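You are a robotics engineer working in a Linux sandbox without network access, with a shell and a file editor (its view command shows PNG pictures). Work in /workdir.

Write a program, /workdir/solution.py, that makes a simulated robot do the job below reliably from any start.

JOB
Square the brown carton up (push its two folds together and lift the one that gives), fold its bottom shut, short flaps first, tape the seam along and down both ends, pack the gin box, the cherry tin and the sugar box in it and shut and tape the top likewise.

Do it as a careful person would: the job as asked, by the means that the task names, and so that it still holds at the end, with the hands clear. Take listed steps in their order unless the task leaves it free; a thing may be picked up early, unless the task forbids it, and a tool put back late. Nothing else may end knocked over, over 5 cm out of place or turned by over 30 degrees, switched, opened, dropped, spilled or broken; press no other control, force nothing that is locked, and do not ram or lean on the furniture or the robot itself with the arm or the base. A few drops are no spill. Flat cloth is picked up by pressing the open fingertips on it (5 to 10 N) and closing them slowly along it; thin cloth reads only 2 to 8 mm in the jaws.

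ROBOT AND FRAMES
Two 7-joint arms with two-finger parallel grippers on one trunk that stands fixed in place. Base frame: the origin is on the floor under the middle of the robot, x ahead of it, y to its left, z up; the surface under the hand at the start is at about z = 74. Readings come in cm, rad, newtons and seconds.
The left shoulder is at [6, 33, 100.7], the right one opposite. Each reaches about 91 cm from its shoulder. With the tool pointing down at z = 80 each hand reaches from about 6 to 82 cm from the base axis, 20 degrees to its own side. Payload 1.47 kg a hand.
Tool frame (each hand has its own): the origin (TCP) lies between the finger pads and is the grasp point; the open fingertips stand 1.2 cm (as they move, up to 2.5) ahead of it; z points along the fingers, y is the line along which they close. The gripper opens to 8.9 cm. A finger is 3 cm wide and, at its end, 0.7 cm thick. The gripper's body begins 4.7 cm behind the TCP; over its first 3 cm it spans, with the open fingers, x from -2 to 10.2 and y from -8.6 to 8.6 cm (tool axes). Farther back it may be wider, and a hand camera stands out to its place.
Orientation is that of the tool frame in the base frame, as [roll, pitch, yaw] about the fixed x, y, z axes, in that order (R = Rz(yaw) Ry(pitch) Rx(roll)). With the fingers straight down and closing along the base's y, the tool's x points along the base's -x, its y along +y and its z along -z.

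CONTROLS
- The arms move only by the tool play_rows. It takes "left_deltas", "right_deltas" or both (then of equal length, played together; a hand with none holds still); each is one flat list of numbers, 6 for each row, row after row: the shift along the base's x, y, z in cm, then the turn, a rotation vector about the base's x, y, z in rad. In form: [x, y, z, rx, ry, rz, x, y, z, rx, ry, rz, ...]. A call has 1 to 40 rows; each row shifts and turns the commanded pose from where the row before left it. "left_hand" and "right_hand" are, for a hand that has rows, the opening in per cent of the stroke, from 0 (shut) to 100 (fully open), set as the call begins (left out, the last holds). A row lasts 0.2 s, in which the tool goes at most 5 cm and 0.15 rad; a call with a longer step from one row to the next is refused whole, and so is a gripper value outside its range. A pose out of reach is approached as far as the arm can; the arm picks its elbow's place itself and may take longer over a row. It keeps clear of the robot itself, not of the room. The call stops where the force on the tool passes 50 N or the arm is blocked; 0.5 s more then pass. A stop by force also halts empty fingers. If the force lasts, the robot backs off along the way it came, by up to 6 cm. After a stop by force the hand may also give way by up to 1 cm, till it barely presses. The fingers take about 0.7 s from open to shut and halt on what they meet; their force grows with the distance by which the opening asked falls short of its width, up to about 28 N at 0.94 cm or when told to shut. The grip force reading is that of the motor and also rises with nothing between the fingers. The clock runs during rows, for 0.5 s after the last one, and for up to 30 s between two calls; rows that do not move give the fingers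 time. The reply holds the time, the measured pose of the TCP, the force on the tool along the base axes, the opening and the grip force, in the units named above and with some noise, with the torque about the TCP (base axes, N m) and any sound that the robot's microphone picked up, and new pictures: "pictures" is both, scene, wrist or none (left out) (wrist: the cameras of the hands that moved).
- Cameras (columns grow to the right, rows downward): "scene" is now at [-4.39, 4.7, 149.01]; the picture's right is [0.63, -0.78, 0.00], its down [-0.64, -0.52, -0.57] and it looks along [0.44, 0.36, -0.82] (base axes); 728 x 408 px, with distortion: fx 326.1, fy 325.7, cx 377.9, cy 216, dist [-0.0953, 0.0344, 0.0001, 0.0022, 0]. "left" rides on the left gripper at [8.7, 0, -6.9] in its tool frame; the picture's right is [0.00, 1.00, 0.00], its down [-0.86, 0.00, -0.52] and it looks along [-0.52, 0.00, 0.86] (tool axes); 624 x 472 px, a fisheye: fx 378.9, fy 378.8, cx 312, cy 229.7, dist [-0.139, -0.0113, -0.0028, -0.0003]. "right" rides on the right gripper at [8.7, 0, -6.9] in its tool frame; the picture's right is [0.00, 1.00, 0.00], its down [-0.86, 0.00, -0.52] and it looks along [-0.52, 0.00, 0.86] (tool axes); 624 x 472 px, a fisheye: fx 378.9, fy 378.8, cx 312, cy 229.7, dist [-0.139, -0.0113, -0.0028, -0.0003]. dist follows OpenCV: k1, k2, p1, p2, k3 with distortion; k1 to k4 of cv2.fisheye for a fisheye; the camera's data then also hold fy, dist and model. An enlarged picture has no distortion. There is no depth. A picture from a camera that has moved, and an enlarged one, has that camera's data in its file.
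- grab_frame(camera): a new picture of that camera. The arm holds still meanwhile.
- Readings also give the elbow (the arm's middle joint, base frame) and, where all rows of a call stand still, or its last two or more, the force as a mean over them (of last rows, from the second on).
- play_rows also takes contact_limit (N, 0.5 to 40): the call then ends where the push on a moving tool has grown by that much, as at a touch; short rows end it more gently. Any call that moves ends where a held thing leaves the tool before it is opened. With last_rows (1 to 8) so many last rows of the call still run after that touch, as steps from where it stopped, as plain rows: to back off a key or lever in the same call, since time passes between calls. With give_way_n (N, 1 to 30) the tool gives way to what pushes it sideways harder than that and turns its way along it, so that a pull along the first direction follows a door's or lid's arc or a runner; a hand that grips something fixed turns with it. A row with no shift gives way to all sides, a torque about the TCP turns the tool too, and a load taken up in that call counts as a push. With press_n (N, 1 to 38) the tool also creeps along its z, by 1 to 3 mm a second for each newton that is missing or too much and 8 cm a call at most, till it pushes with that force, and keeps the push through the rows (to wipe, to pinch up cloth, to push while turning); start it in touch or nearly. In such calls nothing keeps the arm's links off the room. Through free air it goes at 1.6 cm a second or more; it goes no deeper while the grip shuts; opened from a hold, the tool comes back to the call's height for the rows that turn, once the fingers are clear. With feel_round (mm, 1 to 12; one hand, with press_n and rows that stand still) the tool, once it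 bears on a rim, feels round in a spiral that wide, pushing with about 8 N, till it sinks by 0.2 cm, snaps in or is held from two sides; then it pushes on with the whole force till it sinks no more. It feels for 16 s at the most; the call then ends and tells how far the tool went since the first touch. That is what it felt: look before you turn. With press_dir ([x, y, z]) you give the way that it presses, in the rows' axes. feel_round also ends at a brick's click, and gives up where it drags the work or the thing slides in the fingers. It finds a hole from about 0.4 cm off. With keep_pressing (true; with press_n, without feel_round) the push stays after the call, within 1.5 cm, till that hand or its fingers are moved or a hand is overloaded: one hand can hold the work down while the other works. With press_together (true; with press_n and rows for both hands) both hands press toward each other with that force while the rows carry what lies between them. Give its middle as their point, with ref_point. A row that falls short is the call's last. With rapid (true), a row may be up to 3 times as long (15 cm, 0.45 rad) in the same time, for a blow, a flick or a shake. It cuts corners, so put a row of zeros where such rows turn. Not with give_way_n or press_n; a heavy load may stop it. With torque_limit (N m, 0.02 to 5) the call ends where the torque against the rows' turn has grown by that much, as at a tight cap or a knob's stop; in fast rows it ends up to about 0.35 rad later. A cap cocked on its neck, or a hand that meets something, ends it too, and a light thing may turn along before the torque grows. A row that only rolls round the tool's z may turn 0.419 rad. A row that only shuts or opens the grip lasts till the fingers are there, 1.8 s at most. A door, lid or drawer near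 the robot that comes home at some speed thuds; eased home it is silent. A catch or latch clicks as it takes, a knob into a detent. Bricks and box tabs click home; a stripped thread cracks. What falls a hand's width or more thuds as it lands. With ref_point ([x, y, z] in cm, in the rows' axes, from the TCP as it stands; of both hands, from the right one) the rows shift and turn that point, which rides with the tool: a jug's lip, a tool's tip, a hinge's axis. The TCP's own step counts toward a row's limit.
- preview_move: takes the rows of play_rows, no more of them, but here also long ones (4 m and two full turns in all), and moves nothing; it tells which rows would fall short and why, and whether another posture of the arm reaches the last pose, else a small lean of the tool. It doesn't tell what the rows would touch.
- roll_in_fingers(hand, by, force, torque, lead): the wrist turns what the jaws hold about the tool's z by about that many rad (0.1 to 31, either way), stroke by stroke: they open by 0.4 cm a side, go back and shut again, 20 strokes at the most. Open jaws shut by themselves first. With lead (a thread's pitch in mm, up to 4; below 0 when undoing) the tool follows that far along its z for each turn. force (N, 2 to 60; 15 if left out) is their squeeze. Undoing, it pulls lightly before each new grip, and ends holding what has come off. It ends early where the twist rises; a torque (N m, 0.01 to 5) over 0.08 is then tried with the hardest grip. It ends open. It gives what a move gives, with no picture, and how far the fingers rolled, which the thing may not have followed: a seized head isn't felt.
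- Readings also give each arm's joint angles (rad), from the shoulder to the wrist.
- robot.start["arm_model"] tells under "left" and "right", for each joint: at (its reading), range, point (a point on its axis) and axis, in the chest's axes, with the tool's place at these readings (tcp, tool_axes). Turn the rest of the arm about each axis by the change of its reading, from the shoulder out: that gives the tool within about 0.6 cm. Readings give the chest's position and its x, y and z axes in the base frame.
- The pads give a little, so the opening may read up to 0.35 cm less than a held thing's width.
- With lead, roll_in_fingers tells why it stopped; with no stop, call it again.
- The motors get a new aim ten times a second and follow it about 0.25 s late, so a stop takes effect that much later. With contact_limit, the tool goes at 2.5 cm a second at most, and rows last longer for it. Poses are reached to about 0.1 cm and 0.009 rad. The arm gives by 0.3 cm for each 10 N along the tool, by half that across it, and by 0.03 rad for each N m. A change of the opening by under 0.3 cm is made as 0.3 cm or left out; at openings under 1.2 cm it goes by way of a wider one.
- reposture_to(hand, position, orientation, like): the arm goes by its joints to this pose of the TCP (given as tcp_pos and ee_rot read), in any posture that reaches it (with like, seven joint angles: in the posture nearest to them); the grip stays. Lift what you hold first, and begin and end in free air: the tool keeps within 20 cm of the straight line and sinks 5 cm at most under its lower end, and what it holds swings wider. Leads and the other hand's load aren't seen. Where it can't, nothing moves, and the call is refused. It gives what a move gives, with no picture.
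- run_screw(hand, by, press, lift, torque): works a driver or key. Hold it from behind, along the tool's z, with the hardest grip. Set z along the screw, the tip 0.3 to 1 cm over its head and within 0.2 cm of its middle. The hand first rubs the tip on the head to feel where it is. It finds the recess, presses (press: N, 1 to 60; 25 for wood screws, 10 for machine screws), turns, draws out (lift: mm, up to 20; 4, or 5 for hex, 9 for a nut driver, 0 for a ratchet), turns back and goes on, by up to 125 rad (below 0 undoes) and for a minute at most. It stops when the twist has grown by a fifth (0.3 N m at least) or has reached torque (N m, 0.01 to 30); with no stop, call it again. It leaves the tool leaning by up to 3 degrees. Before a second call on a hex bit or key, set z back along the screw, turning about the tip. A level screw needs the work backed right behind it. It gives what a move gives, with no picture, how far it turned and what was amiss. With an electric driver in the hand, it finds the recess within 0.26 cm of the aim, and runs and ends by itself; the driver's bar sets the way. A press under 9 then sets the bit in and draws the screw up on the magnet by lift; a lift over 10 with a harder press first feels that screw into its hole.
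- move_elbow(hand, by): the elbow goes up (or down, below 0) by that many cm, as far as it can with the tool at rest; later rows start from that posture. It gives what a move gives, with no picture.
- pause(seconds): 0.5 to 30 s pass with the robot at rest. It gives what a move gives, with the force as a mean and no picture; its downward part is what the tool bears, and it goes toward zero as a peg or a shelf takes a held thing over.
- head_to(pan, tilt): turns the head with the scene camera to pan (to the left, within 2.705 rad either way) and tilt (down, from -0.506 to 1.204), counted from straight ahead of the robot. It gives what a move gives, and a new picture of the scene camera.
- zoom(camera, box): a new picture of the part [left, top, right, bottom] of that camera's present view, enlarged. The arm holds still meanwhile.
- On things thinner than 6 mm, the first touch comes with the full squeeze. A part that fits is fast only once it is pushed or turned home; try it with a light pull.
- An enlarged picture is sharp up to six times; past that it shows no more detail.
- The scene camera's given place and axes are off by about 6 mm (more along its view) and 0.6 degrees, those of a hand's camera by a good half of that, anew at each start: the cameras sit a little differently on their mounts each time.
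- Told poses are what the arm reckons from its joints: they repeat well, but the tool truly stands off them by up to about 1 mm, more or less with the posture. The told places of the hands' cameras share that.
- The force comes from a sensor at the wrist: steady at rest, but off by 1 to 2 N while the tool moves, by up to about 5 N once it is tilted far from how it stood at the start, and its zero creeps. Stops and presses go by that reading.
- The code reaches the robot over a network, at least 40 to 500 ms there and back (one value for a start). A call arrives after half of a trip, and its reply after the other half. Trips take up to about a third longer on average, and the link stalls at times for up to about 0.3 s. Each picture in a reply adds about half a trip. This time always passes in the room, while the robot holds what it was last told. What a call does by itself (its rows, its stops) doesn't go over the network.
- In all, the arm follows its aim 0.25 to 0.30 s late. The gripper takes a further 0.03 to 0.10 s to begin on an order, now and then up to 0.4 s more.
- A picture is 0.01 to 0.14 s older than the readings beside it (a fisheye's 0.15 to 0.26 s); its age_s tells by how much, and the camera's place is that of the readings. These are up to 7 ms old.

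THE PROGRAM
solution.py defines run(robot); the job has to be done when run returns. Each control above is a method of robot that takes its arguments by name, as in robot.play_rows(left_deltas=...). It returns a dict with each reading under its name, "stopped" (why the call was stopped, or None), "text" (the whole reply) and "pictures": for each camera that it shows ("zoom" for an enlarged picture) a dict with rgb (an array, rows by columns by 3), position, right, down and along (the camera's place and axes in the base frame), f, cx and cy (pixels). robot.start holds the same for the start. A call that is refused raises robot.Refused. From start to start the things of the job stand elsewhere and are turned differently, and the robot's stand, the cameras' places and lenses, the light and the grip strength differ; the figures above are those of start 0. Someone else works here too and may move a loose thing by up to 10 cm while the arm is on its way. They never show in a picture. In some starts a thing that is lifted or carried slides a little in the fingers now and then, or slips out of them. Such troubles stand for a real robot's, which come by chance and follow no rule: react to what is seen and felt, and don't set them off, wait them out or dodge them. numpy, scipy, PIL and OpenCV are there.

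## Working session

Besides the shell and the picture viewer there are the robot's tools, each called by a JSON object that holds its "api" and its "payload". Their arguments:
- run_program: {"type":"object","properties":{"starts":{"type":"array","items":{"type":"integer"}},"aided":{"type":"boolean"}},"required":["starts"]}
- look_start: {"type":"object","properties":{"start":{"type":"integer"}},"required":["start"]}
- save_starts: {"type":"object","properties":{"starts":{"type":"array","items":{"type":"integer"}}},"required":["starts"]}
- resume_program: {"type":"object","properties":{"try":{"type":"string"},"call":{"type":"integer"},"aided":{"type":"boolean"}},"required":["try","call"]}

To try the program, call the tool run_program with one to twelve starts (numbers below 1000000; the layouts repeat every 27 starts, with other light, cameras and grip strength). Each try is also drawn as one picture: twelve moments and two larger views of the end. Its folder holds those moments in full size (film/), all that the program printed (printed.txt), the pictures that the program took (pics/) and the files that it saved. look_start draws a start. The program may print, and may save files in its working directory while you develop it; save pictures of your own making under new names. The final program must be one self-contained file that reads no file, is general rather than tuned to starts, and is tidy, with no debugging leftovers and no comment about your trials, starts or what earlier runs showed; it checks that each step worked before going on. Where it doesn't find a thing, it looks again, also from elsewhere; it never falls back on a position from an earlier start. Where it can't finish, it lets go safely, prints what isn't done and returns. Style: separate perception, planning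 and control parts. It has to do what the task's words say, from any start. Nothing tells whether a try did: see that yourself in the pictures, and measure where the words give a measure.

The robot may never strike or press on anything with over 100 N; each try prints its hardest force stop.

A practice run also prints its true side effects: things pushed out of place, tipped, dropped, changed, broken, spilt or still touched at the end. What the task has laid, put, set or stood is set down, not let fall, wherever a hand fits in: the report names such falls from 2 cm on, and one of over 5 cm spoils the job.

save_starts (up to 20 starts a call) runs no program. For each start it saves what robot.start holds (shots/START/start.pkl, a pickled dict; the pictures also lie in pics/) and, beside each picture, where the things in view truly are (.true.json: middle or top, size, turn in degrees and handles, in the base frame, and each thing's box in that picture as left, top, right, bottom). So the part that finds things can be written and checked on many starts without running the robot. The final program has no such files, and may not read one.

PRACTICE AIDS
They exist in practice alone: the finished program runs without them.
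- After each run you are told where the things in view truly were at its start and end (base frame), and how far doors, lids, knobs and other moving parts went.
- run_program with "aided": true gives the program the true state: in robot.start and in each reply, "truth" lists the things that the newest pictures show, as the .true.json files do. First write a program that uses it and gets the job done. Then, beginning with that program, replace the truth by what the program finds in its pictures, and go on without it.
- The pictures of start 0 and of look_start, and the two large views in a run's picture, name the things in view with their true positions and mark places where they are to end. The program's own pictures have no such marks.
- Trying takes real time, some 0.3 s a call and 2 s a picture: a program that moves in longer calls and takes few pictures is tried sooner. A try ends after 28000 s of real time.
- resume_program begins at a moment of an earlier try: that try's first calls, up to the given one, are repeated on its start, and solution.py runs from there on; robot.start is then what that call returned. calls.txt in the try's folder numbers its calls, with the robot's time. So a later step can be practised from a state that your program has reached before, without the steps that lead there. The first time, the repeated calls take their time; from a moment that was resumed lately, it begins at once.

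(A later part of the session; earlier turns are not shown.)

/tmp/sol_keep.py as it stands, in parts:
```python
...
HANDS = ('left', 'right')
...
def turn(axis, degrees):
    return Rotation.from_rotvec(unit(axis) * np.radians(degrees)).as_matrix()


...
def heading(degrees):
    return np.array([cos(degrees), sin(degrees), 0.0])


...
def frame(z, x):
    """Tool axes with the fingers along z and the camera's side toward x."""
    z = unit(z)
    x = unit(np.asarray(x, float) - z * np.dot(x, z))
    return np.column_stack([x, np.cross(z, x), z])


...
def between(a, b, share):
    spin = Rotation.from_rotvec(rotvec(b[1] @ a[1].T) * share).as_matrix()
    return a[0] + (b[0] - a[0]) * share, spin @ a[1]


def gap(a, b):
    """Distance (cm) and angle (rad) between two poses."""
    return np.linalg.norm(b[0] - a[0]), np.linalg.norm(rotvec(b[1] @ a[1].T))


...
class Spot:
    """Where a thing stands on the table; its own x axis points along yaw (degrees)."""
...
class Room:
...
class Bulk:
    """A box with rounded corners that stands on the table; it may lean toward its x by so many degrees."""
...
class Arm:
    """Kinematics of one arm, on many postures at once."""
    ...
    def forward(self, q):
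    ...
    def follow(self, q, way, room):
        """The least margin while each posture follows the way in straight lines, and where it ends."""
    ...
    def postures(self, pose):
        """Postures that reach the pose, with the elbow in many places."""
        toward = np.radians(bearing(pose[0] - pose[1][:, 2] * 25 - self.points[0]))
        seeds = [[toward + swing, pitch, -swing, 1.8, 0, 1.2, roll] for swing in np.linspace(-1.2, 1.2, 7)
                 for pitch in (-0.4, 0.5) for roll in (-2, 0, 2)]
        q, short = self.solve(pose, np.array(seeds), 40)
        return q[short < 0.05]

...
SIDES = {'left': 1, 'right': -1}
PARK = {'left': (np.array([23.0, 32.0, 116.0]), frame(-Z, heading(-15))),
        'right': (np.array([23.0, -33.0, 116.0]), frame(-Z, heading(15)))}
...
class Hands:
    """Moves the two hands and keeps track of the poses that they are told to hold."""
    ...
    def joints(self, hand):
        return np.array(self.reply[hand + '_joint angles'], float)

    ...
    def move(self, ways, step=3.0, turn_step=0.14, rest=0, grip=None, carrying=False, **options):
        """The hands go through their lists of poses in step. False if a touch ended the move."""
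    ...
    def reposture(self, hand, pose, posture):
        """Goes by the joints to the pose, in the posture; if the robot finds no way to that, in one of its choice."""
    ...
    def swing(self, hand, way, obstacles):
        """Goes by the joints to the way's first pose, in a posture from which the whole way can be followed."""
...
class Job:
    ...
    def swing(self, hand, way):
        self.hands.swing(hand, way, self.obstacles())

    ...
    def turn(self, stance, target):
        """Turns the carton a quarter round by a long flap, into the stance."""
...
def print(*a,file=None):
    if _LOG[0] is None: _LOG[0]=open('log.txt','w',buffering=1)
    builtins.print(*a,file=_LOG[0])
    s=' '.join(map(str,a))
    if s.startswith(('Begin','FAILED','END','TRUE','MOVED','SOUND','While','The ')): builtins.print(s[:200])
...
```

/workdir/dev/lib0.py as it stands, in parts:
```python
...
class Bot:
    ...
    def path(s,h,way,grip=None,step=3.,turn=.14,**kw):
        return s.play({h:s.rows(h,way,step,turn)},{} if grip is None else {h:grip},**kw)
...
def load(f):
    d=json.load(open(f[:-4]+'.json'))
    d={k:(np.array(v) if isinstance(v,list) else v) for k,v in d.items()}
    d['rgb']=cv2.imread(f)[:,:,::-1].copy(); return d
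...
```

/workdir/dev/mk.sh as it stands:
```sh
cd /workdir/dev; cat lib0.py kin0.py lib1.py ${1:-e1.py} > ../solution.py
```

View /workdir/pics/a.png

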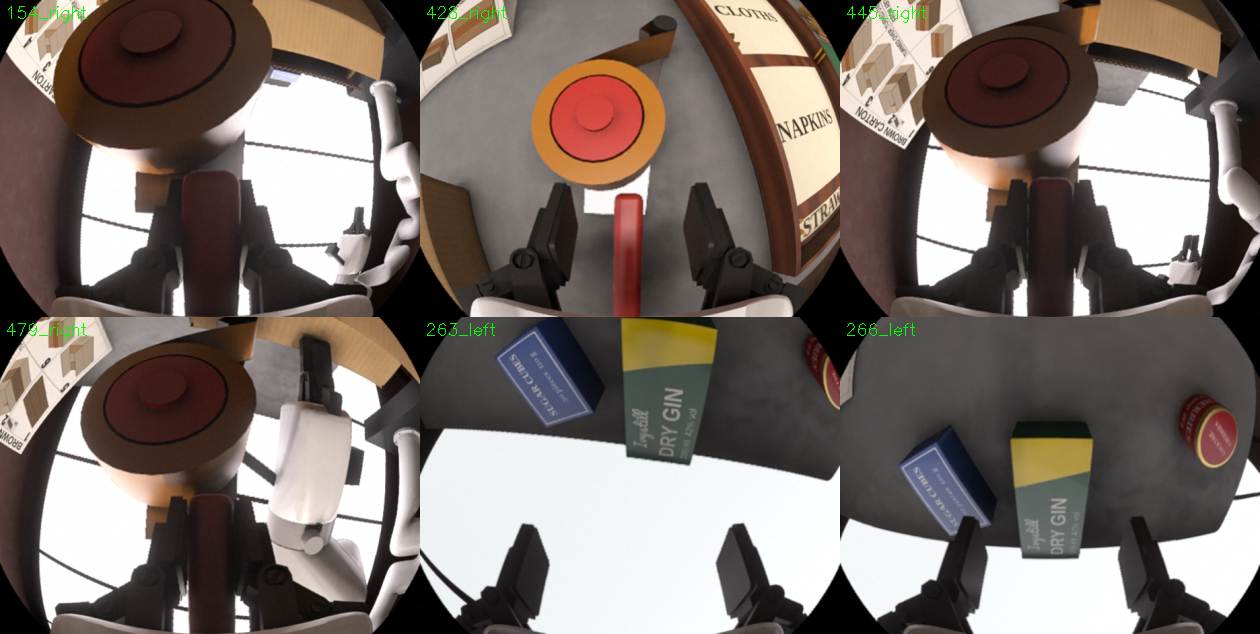

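```bash
cd /workdir; cp solution.py /tmp/sol_keep.py; cat >> solution.py <<'E'
def run(robot):
    import builtins
    h=Hands(robot); rng=np.random.default_rng(1); data=[]
    h.room=Room(20,57,Spot(75,15,0))
    for hand in HANDS: h.swing(hand,[PARK[hand]],[Bulk(Spot(60,0,0),(50,200),6)])
    for hand in HANDS:
        s=SIDES[hand]; arm=h.arms[hand]
        for trial in range(7):
            def rnd():
                return (np.array([rng.uniform(36,54),s*rng.uniform(8,28),rng.uniform(88,104)]),turn(rng.normal(size=3),rng.uniform(0,30))@frame(-Z,heading(yaw+rng.uniform(-30,30))))
            yaw=rng.uniform(-100,100); way=[rnd() for _ in range(4)]
            q=arm.postures(way[0]); m=arm.follow(q,way,h.room)[0]; q=q[m>3]
            if not len(q): continue
            try:
                h.reposture(hand,way[0],q[rng.integers(len(q))])
                for a,b in zip(way,way[1:]):
                    for sh in (.5,1):
                        q0,p0=h.joints(hand),h.aim[hand]; h.move({hand:[between(a,b,sh)]}); data.append((hand,q0,p0,h.aim[hand],h.joints(hand)))
                q0=h.joints(hand); h.move({hand:[h.aim[hand]]},rest=15); data.append((hand,q0,h.aim[hand],h.aim[hand],h.joints(hand)))
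            except Trouble as e: builtins.print(e)
        h.swing(hand,[PARK[hand]],[Bulk(Spot(60,0,0),(50,200),6)])
    pickle.dump(data,open('ik.pkl','wb')); builtins.print(len(data))
E
```

```text
(no output)
```

{"api": "run_program", "payload": {"starts": [0], "aided": true}}

```text
start 0: the program ran to its end; ended at 200 s after 116 calls; force stops 0; side effects: none; picture: runs/056_start0/film.png
truly, at the start (base frame, cm): brown carton middle [39.5, 23.5, 74.2], turned -70.0 degrees; gin box middle [53.4, 53.3, 75.7], turned -89.0 degrees; brown carton inside top [35.4, 21.9, 82.3], turned -70.0 degrees; cherry tin middle [39.7, 45.9, 76.0], turned -32.0 degrees; sugar box middle [62.4, 52.1, 75.7], turned -66.0 degrees; brown carton back wall middle [45.1, 8.5, 75.1], turned to 178.0 degrees (shut 90.0, open 0.0); brown carton back top flap middle [53.7, 11.7, 75.1], turned to 0.0 degrees (shut 90.0, open 0.0); brown carton back bottom flap middle [36.5, 5.3, 75.1], turned to 0.0 degrees (shut 90.0, open 0.0); brown carton left bottom flap middle [29.9, 24.2, 74.8], turned to 0.0 degrees (shut 90.0, open 0.0); brown carton left wall middle [38.1, 27.2, 74.8], turned to 2.0 degrees (shut 90.0, open 0.0); brown carton front top flap middle [48.1, 26.6, 74.2], turned to 0.0 degrees (shut 90.0, open 0.0); brown carton front bottom flap middle [31.0, 20.3, 74.2], turned to 0.0 degrees (shut 90.0, open 0.0); red tape gun middle [53.2, -12.4, 76.9], turned -11.0 degrees; brown carton left top flap middle [46.3, 30.3, 74.8], turned to 0.0 degrees (shut 90.0, open 0.0)
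truly, at the end (base frame, cm): brown carton middle [39.5, 23.5, 74.2], turned -70.0 degrees; gin box middle [53.4, 53.3, 75.7], turned -89.0 degrees; brown carton inside top [35.4, 21.9, 82.3], turned -70.0 degrees; cherry tin middle [39.7, 45.9, 76.0], turned -32.0 degrees; sugar box middle [62.4, 52.1, 75.7], turned -66.0 degrees; brown carton left bottom flap middle [29.9, 24.2, 74.8], turned to 0.0 degrees (shut 90.0, open 0.0); brown carton left wall middle [38.1, 27.2, 74.8], turned to 2.0 degrees (shut 90.0, open 0.0); brown carton front bottom flap middle [31.0, 20.3, 74.2], turned to 0.0 degrees (shut 90.0, open 0.0)
truly, parts that move: brown carton back wall turns from 90 (shut) to 0 (open) degrees: 178 at the start, 178 to 178 on the way, 178 at the end; brown carton back top flap turns from 90 (shut) to 0 (open) degrees: 0 at the start, 0 to 0 on the way, 0 at the end; brown carton back bottom flap turns from 90 (shut) to 0 (open) degrees: 0 at the start, 0 to 0 on the way, 0 at the end; brown carton left bottom flap turns from 90 (shut) to 0 (open) degrees: 0 at the start, 0 to 0 on the way, 0 at the end; brown carton left wall turns from 90 (shut) to 0 (open) degrees: 2 at the start, 2 to 2 on the way, 2 at the end; brown carton front top flap turns from 90 (shut) to 0 (open) degrees: 0 at the start, 0 to 0 on the way, 0 at the end; brown carton front bottom flap turns from 90 (shut) to 0 (open) degrees: 0 at the start, 0 to 0 on the way, 0 at the end; brown carton left top flap turns from 90 (shut) to 0 (open) degrees: 0 at the start, 0 to 0 on the way, 0 at the end
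98
```

```bash
cd /workdir; cp /tmp/sol_keep.py solution.py; cat > /tmp/ik.py <<'E'
import sys,pickle
sys.path.insert(0,'/workdir')
from solution import *
import builtins; print=builtins.print
D=pickle.load(open('/workdir/runs/056_start0/ik.pkl','rb')); st=pickle.load(open('/workdir/shots/0/start.pkl','rb'))
A={h:Arm(st,h) for h in HANDS}
def null(a,q):
    p,t,P,ax=a.forward(q[None]); jt=np.concatenate([np.cross(ax,p[:,None]-P)/30,ax],2)[0]; n=np.linalg.svd(jt.T)[2][-1]; return n*np.sign(n[2]+1e-9)
for h,q0,a,b,q1 in D[:35]+D[49:70]:
    arm=A[h]; q=arm.follow(q0[None],[a,b],Room(20,99,Spot(200,0,0)))[1][0]; n=null(arm,q1); d,an=gap(a,b)
    e=arm.forward(np.array([q,q1]))[2][:,3]
    print(h[0],'%4.1f %.2f'%(d,an),q1,'null err %.3f'%((q1-q)@n),'elbow',e[1]-e[0])
E
python3 /tmp/ik.py
```

```text
l 10.8 0.30 [ 0.05 -0.2   0.31  2.16  0.07  1.17  0.09] null err -0.030 elbow [-0.18  0.14  0.  ]
l 10.8 0.30 [ 0.1  -0.59  0.08  2.6   0.27  1.07 -0.43] null err -0.015 elbow [-0.12  0.22 -0.06]
l  6.8 0.75 [-0.03 -0.45  0.41  2.55  0.3   0.89  0.46] null err -0.008 elbow [-0.08  0.11 -0.01]
l  6.8 0.75 [-0.25 -0.19  0.77  2.35  0.07  0.86  1.5 ] null err -0.012 elbow [-0.05  0.03  0.  ]
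l  4.5 0.20 [-0.28 -0.09  0.69  2.26  0.04  0.93  1.23] null err -0.003 elbow [-0.2  -0.04  0.01]
l  4.5 0.20 [-0.31  0.03  0.64  2.14 -0.03  1.02  1.01] null err -0.006 elbow [-0.11 -0.04  0.02]
l  0.0 0.00 [-0.31  0.03  0.64  2.14 -0.04  1.02  1.  ] null err -0.000 elbow [-0.16 -0.05  0.03]
l  7.3 0.58 [ 0.28 -0.26  0.1   2.36 -0.02  0.95  1.85] null err 0.012 elbow [ 0.19 -0.09  0.02]
l  7.2 0.58 [ 0.18 -0.11  0.17  2.23 -0.14  0.82  2.47] null err 0.005 elbow [ 0.08 -0.01 -0.  ]
l  7.0 0.22 [ 0.19 -0.27  0.19  2.46 -0.26  0.8   2.4 ] null err 0.006 elbow [ 0. -0.  0.]
l  7.0 0.22 [ 0.2  -0.44  0.23  2.69 -0.36  0.79  2.34] null err 0.015 elbow [ 0.07 -0.11  0.02]
l  8.8 0.20 [ 0.31 -0.35  0.22  2.48 -0.12  0.91  2.23] null err 0.017 elbow [ 0.15 -0.14  0.03]
l  8.8 0.20 [ 0.38 -0.23  0.22  2.26  0.08  1.    2.17] null err 0.012 elbow [ 0.06 -0.08  0.  ]
l  0.0 0.00 [ 0.38 -0.23  0.22  2.26  0.08  0.99  2.17] null err -0.001 elbow [0.04 0.   0.  ]
l  7.5 0.11 [-0.74  0.2   1.11  1.85 -0.14  1.24  1.76] null err -0.050 elbow [-0.09 -0.31  0.05]
l  7.5 0.11 [-0.86  0.1   1.05  1.81 -0.02  1.37  1.64] null err -0.042 elbow [-0.01 -0.14  0.01]
l  9.6 0.21 [-0.86 -0.32  0.97  2.21  0.31  1.22  1.18] null err 0.014 elbow [ 0.05 -0.09 -0.02]
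l  9.6 0.21 [-0.65 -0.57  0.84  2.56  0.48  1.1   0.88] null err 0.007 elbow [-0.03 -0.09 -0.05]
l  6.0 0.22 [-0.54 -0.61  0.78  2.55  0.67  1.16  0.95] null err -0.015 elbow [0.13 0.19 0.13]
l  6.0 0.22 [-0.46 -0.67  0.76  2.57  0.89  1.17  1.03] null err 0.016 elbow [ 0.02 -0.25 -0.09]
l  0.0 0.00 [-0.46 -0.67  0.76  2.57  0.89  1.17  1.03] null err 0.001 elbow [ 0.08 -0.03  0.02]
l  8.3 0.29 [ 0.1  -0.27  0.33  2.3  -0.06  1.1   1.63] null err 0.008 elbow [-0.18 -0.04 -0.02]
l  8.2 0.29 [ 0.13 -0.28  0.49  2.19 -0.05  1.33  2.07] null err 0.003 elbow [-0.23  0.01 -0.03]
l  4.8 0.32 [ 0.14 -0.38  0.32  2.29  0.01  1.15  1.63] null err 0.000 elbow [-0.09  0.01 -0.02]
l  4.8 0.32 [ 0.17 -0.4   0.12  2.34  0.11  1.01  1.16] null err -0.001 elbow [-0.15  0.05 -0.03]
l  5.7 0.48 [ 0.14 -0.43  0.23  2.5   0.25  0.85  1.6 ] null err 0.009 elbow [-0.16 -0.07 -0.04]
l  5.7 0.48 [ 0.13 -0.45  0.36  2.65  0.42  0.67  2.04] null err 0.008 elbow [-0.17 -0.08 -0.05]
l  0.0 0.00 [ 0.13 -0.45  0.36  2.65  0.42  0.67  2.04] null err -0.000 elbow [-0.15 -0.01 -0.04]
l  3.5 0.39 [ 0.29 -0.09 -0.15  2.15  0.1   1.23  0.85] null err 0.006 elbow [-0.16  0.02  0.01]
l  3.5 0.40 [ 0.26  0.08 -0.18  2.06  0.28  1.36  1.02] null err 0.005 elbow [ 0.02 -0.03 -0.01]
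l  2.4 0.29 [ 0.3  -0.13 -0.12  2.33  0.1   1.07  1.27] null err 0.012 elbow [-0.07 -0.02  0.  ]
l  2.4 0.29 [ 0.28 -0.28  0.    2.54 -0.16  0.88  1.62] null err 0.009 elbow [ 0.   -0.06  0.  ]
l  4.3 0.03 [ 0.27 -0.33  0.    2.46 -0.18  1.    1.6 ] null err 0.007 elbow [-0.1  -0.03 -0.01]
l  4.3 0.03 [ 0.25 -0.34 -0.    2.36 -0.2   1.12  1.58] null err 0.007 elbow [ 0.02 -0.06  0.01]
l  0.0 0.00 [ 0.25 -0.34 -0.    2.35 -0.2   1.12  1.58] null err -0.002 elbow [ 0.07 -0.02  0.01]
r  8.4 0.21 [ 1.99 -0.37 -1.55  2.23 -0.53  1.1   0.37] null err 0.040 elbow [ 0.09 -0.39 -0.14]
r  8.4 0.21 [ 1.81 -0.49 -1.24  2.4  -0.56  0.98  0.43] null err -0.025 elbow [ 0.13 -0.12 -0.08]
r  4.6 0.12 [ 1.88 -0.45 -1.3   2.3  -0.56  0.96  0.31] null err 0.022 elbow [-0.21  0.34  0.18]
r  4.6 0.12 [ 1.98 -0.44 -1.39  2.2  -0.59  0.94  0.22] null err -0.025 elbow [ 0.08 -0.13 -0.07]
r  3.8 0.25 [ 2.42 -0.44 -1.83  2.   -0.54  1.13  0.26] null err 0.023 elbow [ 0.1  -0.14 -0.08]
r  3.8 0.25 [ 2.7  -0.63 -2.07  1.76 -0.59  1.39  0.38] null err 0.014 elbow [ 0.1  -0.07 -0.1 ]
r  0.0 0.00 [ 2.7  -0.63 -2.07  1.76 -0.59  1.39  0.38] null err 0.001 elbow [-0.03  0.06  0.03]
r  2.1 0.39 [ 1.22 -0.5  -0.59  2.64 -0.76  0.9   1.64] null err 0.030 elbow [-0.18  0.2   0.07]
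r  2.1 0.39 [ 1.19 -0.62 -0.71  2.8  -0.97  0.7   1.35] null err -0.009 elbow [ 0.12 -0.12 -0.05]
r  8.9 0.46 [ 1.39 -0.52 -1.    2.42 -0.5   0.89  1.18] null err -0.016 elbow [ 0.12 -0.21 -0.1 ]
r  8.9 0.46 [ 1.84 -0.37 -1.57  1.96 -0.09  1.17  1.12] null err 0.069 elbow [ 0.25 -1.02 -0.38]
r  3.3 0.21 [ 1.97 -0.41 -1.61  1.92 -0.14  1.17  1.02] null err -0.005 elbow [0.   0.1  0.03]
r  3.3 0.21 [ 2.09 -0.45 -1.64  1.88 -0.2   1.18  0.92] null err -0.004 elbow [-0.03 -0.04  0.  ]
r  0.0 0.00 [ 2.09 -0.45 -1.64  1.88 -0.19  1.18  0.92] null err 0.001 elbow [-0.06 -0.04  0.01]
r  7.5 0.29 [ 0.31 -0.33  0.04  2.32 -0.13  1.09  0.74] null err 0.005 elbow [-0.13 -0.   -0.02]
r  7.5 0.29 [ 0.34 -0.3   0.1   2.15  0.04  1.31  1.  ] null err 0.004 elbow [-0.06  0.01 -0.01]
r  9.6 0.07 [ 0.28 -0.36  0.04  2.43  0.02  1.1   0.96] null err 0.009 elbow [0.01 0.06 0.  ]
r  9.6 0.07 [ 0.2  -0.34 -0.03  2.65 -0.03  0.85  0.91] null err 0.007 elbow [-0.02  0.03 -0.  ]
r  8.5 0.31 [ 0.3  -0.31  0.17  2.47 -0.14  1.08  1.  ] null err 0.007 elbow [-0.12  0.02 -0.02]
r  8.5 0.31 [ 0.39 -0.17  0.33  2.2  -0.26  1.34  1.02] null err 0.004 elbow [ 0.03  0.03 -0.  ]
r  0.0 0.00 [ 0.39 -0.17  0.33  2.2  -0.26  1.33  1.02] null err -0.000 elbow [0.04 0.02 0.  ]
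```

```bash
cd /workdir; wc -l src/*; cat src/mk.sh; cat src/p0_base.py 2>/dev/null || ls src
```

```text
   114 src/dbg.py
    10 src/mk.sh
    84 src/p0_base.py
   403 src/p1_see.py
   169 src/p2_arm.py
   464 src/p3_plan.py
   197 src/p4_control.py
   649 src/p5_job.py
  2090 total
# usage: mk.sh [LAST [RUNDIR CK]]
cd /workdir/src; cat p0_base.py p1*.py p2*.py p3*.py p4*.py p5*.py dbg.py > ../solution.py
python3 - "$@" >> ../solution.py <<'PY'
import sys,base64,pickle
a=sys.argv[1:]; print('LAST =',a[0] if a else 99)
if len(a)>1:
    b=open(f'/workdir/runs/{a[1]}/ck{a[2]}.pkl','rb').read(); print('CK =',repr(base64.b64encode(b).decode())); print('resume at call',pickle.loads(b)['n'],file=sys.stderr)
else: print('CK = None')
PY
python3 -m py_compile ../solution.py
"""Make up a flat carton, tape its bottom, pack three goods in it, and tape its top.

Parts: geometry, perception (pictures to poses), planning (poses and arm postures),
control (moves and touches) and the job's steps. Lengths in cm, forces in N, base frame.
"""
import re
from dataclasses import dataclass
from functools import partial
from itertools import cycle

import cv2
import numpy as np
from scipy import ndimage, optimize
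from scipy.spatial.transform import Rotation

# ================================================================ geometry

X, Y, Z = np.eye(3)
HANDS = ('left', 'right')
TABLE = 74.0


class Trouble(Exception):
    """A step cannot be carried out, or did not work."""


def unit(v):
    v = np.asarray(v, float)
    return v / np.linalg.norm(v)


def cos(degrees):
    return np.cos(np.radians(degrees))


def sin(degrees):
    return np.sin(np.radians(degrees))


def turn(axis, degrees):
    return Rotation.from_rotvec(unit(axis) * np.radians(degrees)).as_matrix()


def rotvec(matrix):
    return Rotation.from_matrix(matrix).as_rotvec()


def heading(degrees):
    return np.array([cos(degrees), sin(degrees), 0.0])


def bearing(v):
    return float(np.degrees(np.arctan2(v[1], v[0])))


def wrap(degrees, period=360.0):
    return (degrees + period / 2) % period - period / 2


def at_height(p, z):
    return np.array([p[0], p[1], z])


def frame(z, x):
    """Tool axes with the fingers along z and the camera's side toward x."""
    z = unit(z)
    x = unit(np.asarray(x, float) - z * np.dot(x, z))
    return np.column_stack([x, np.cross(z, x), z])


def shifted(pose, by):
    return pose[0] + by, pose[1]


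def between(a, b, share):
    spin = Rotation.from_rotvec(rotvec(b[1] @ a[1].T) * share).as_matrix()
    return a[0] + (b[0] - a[0]) * share, spin @ a[1]


def gap(a, b):
    """Distance (cm) and angle (rad) between two poses."""
    return np.linalg.norm(b[0] - a[0]), np.linalg.norm(rotvec(b[1] @ a[1].T))
```

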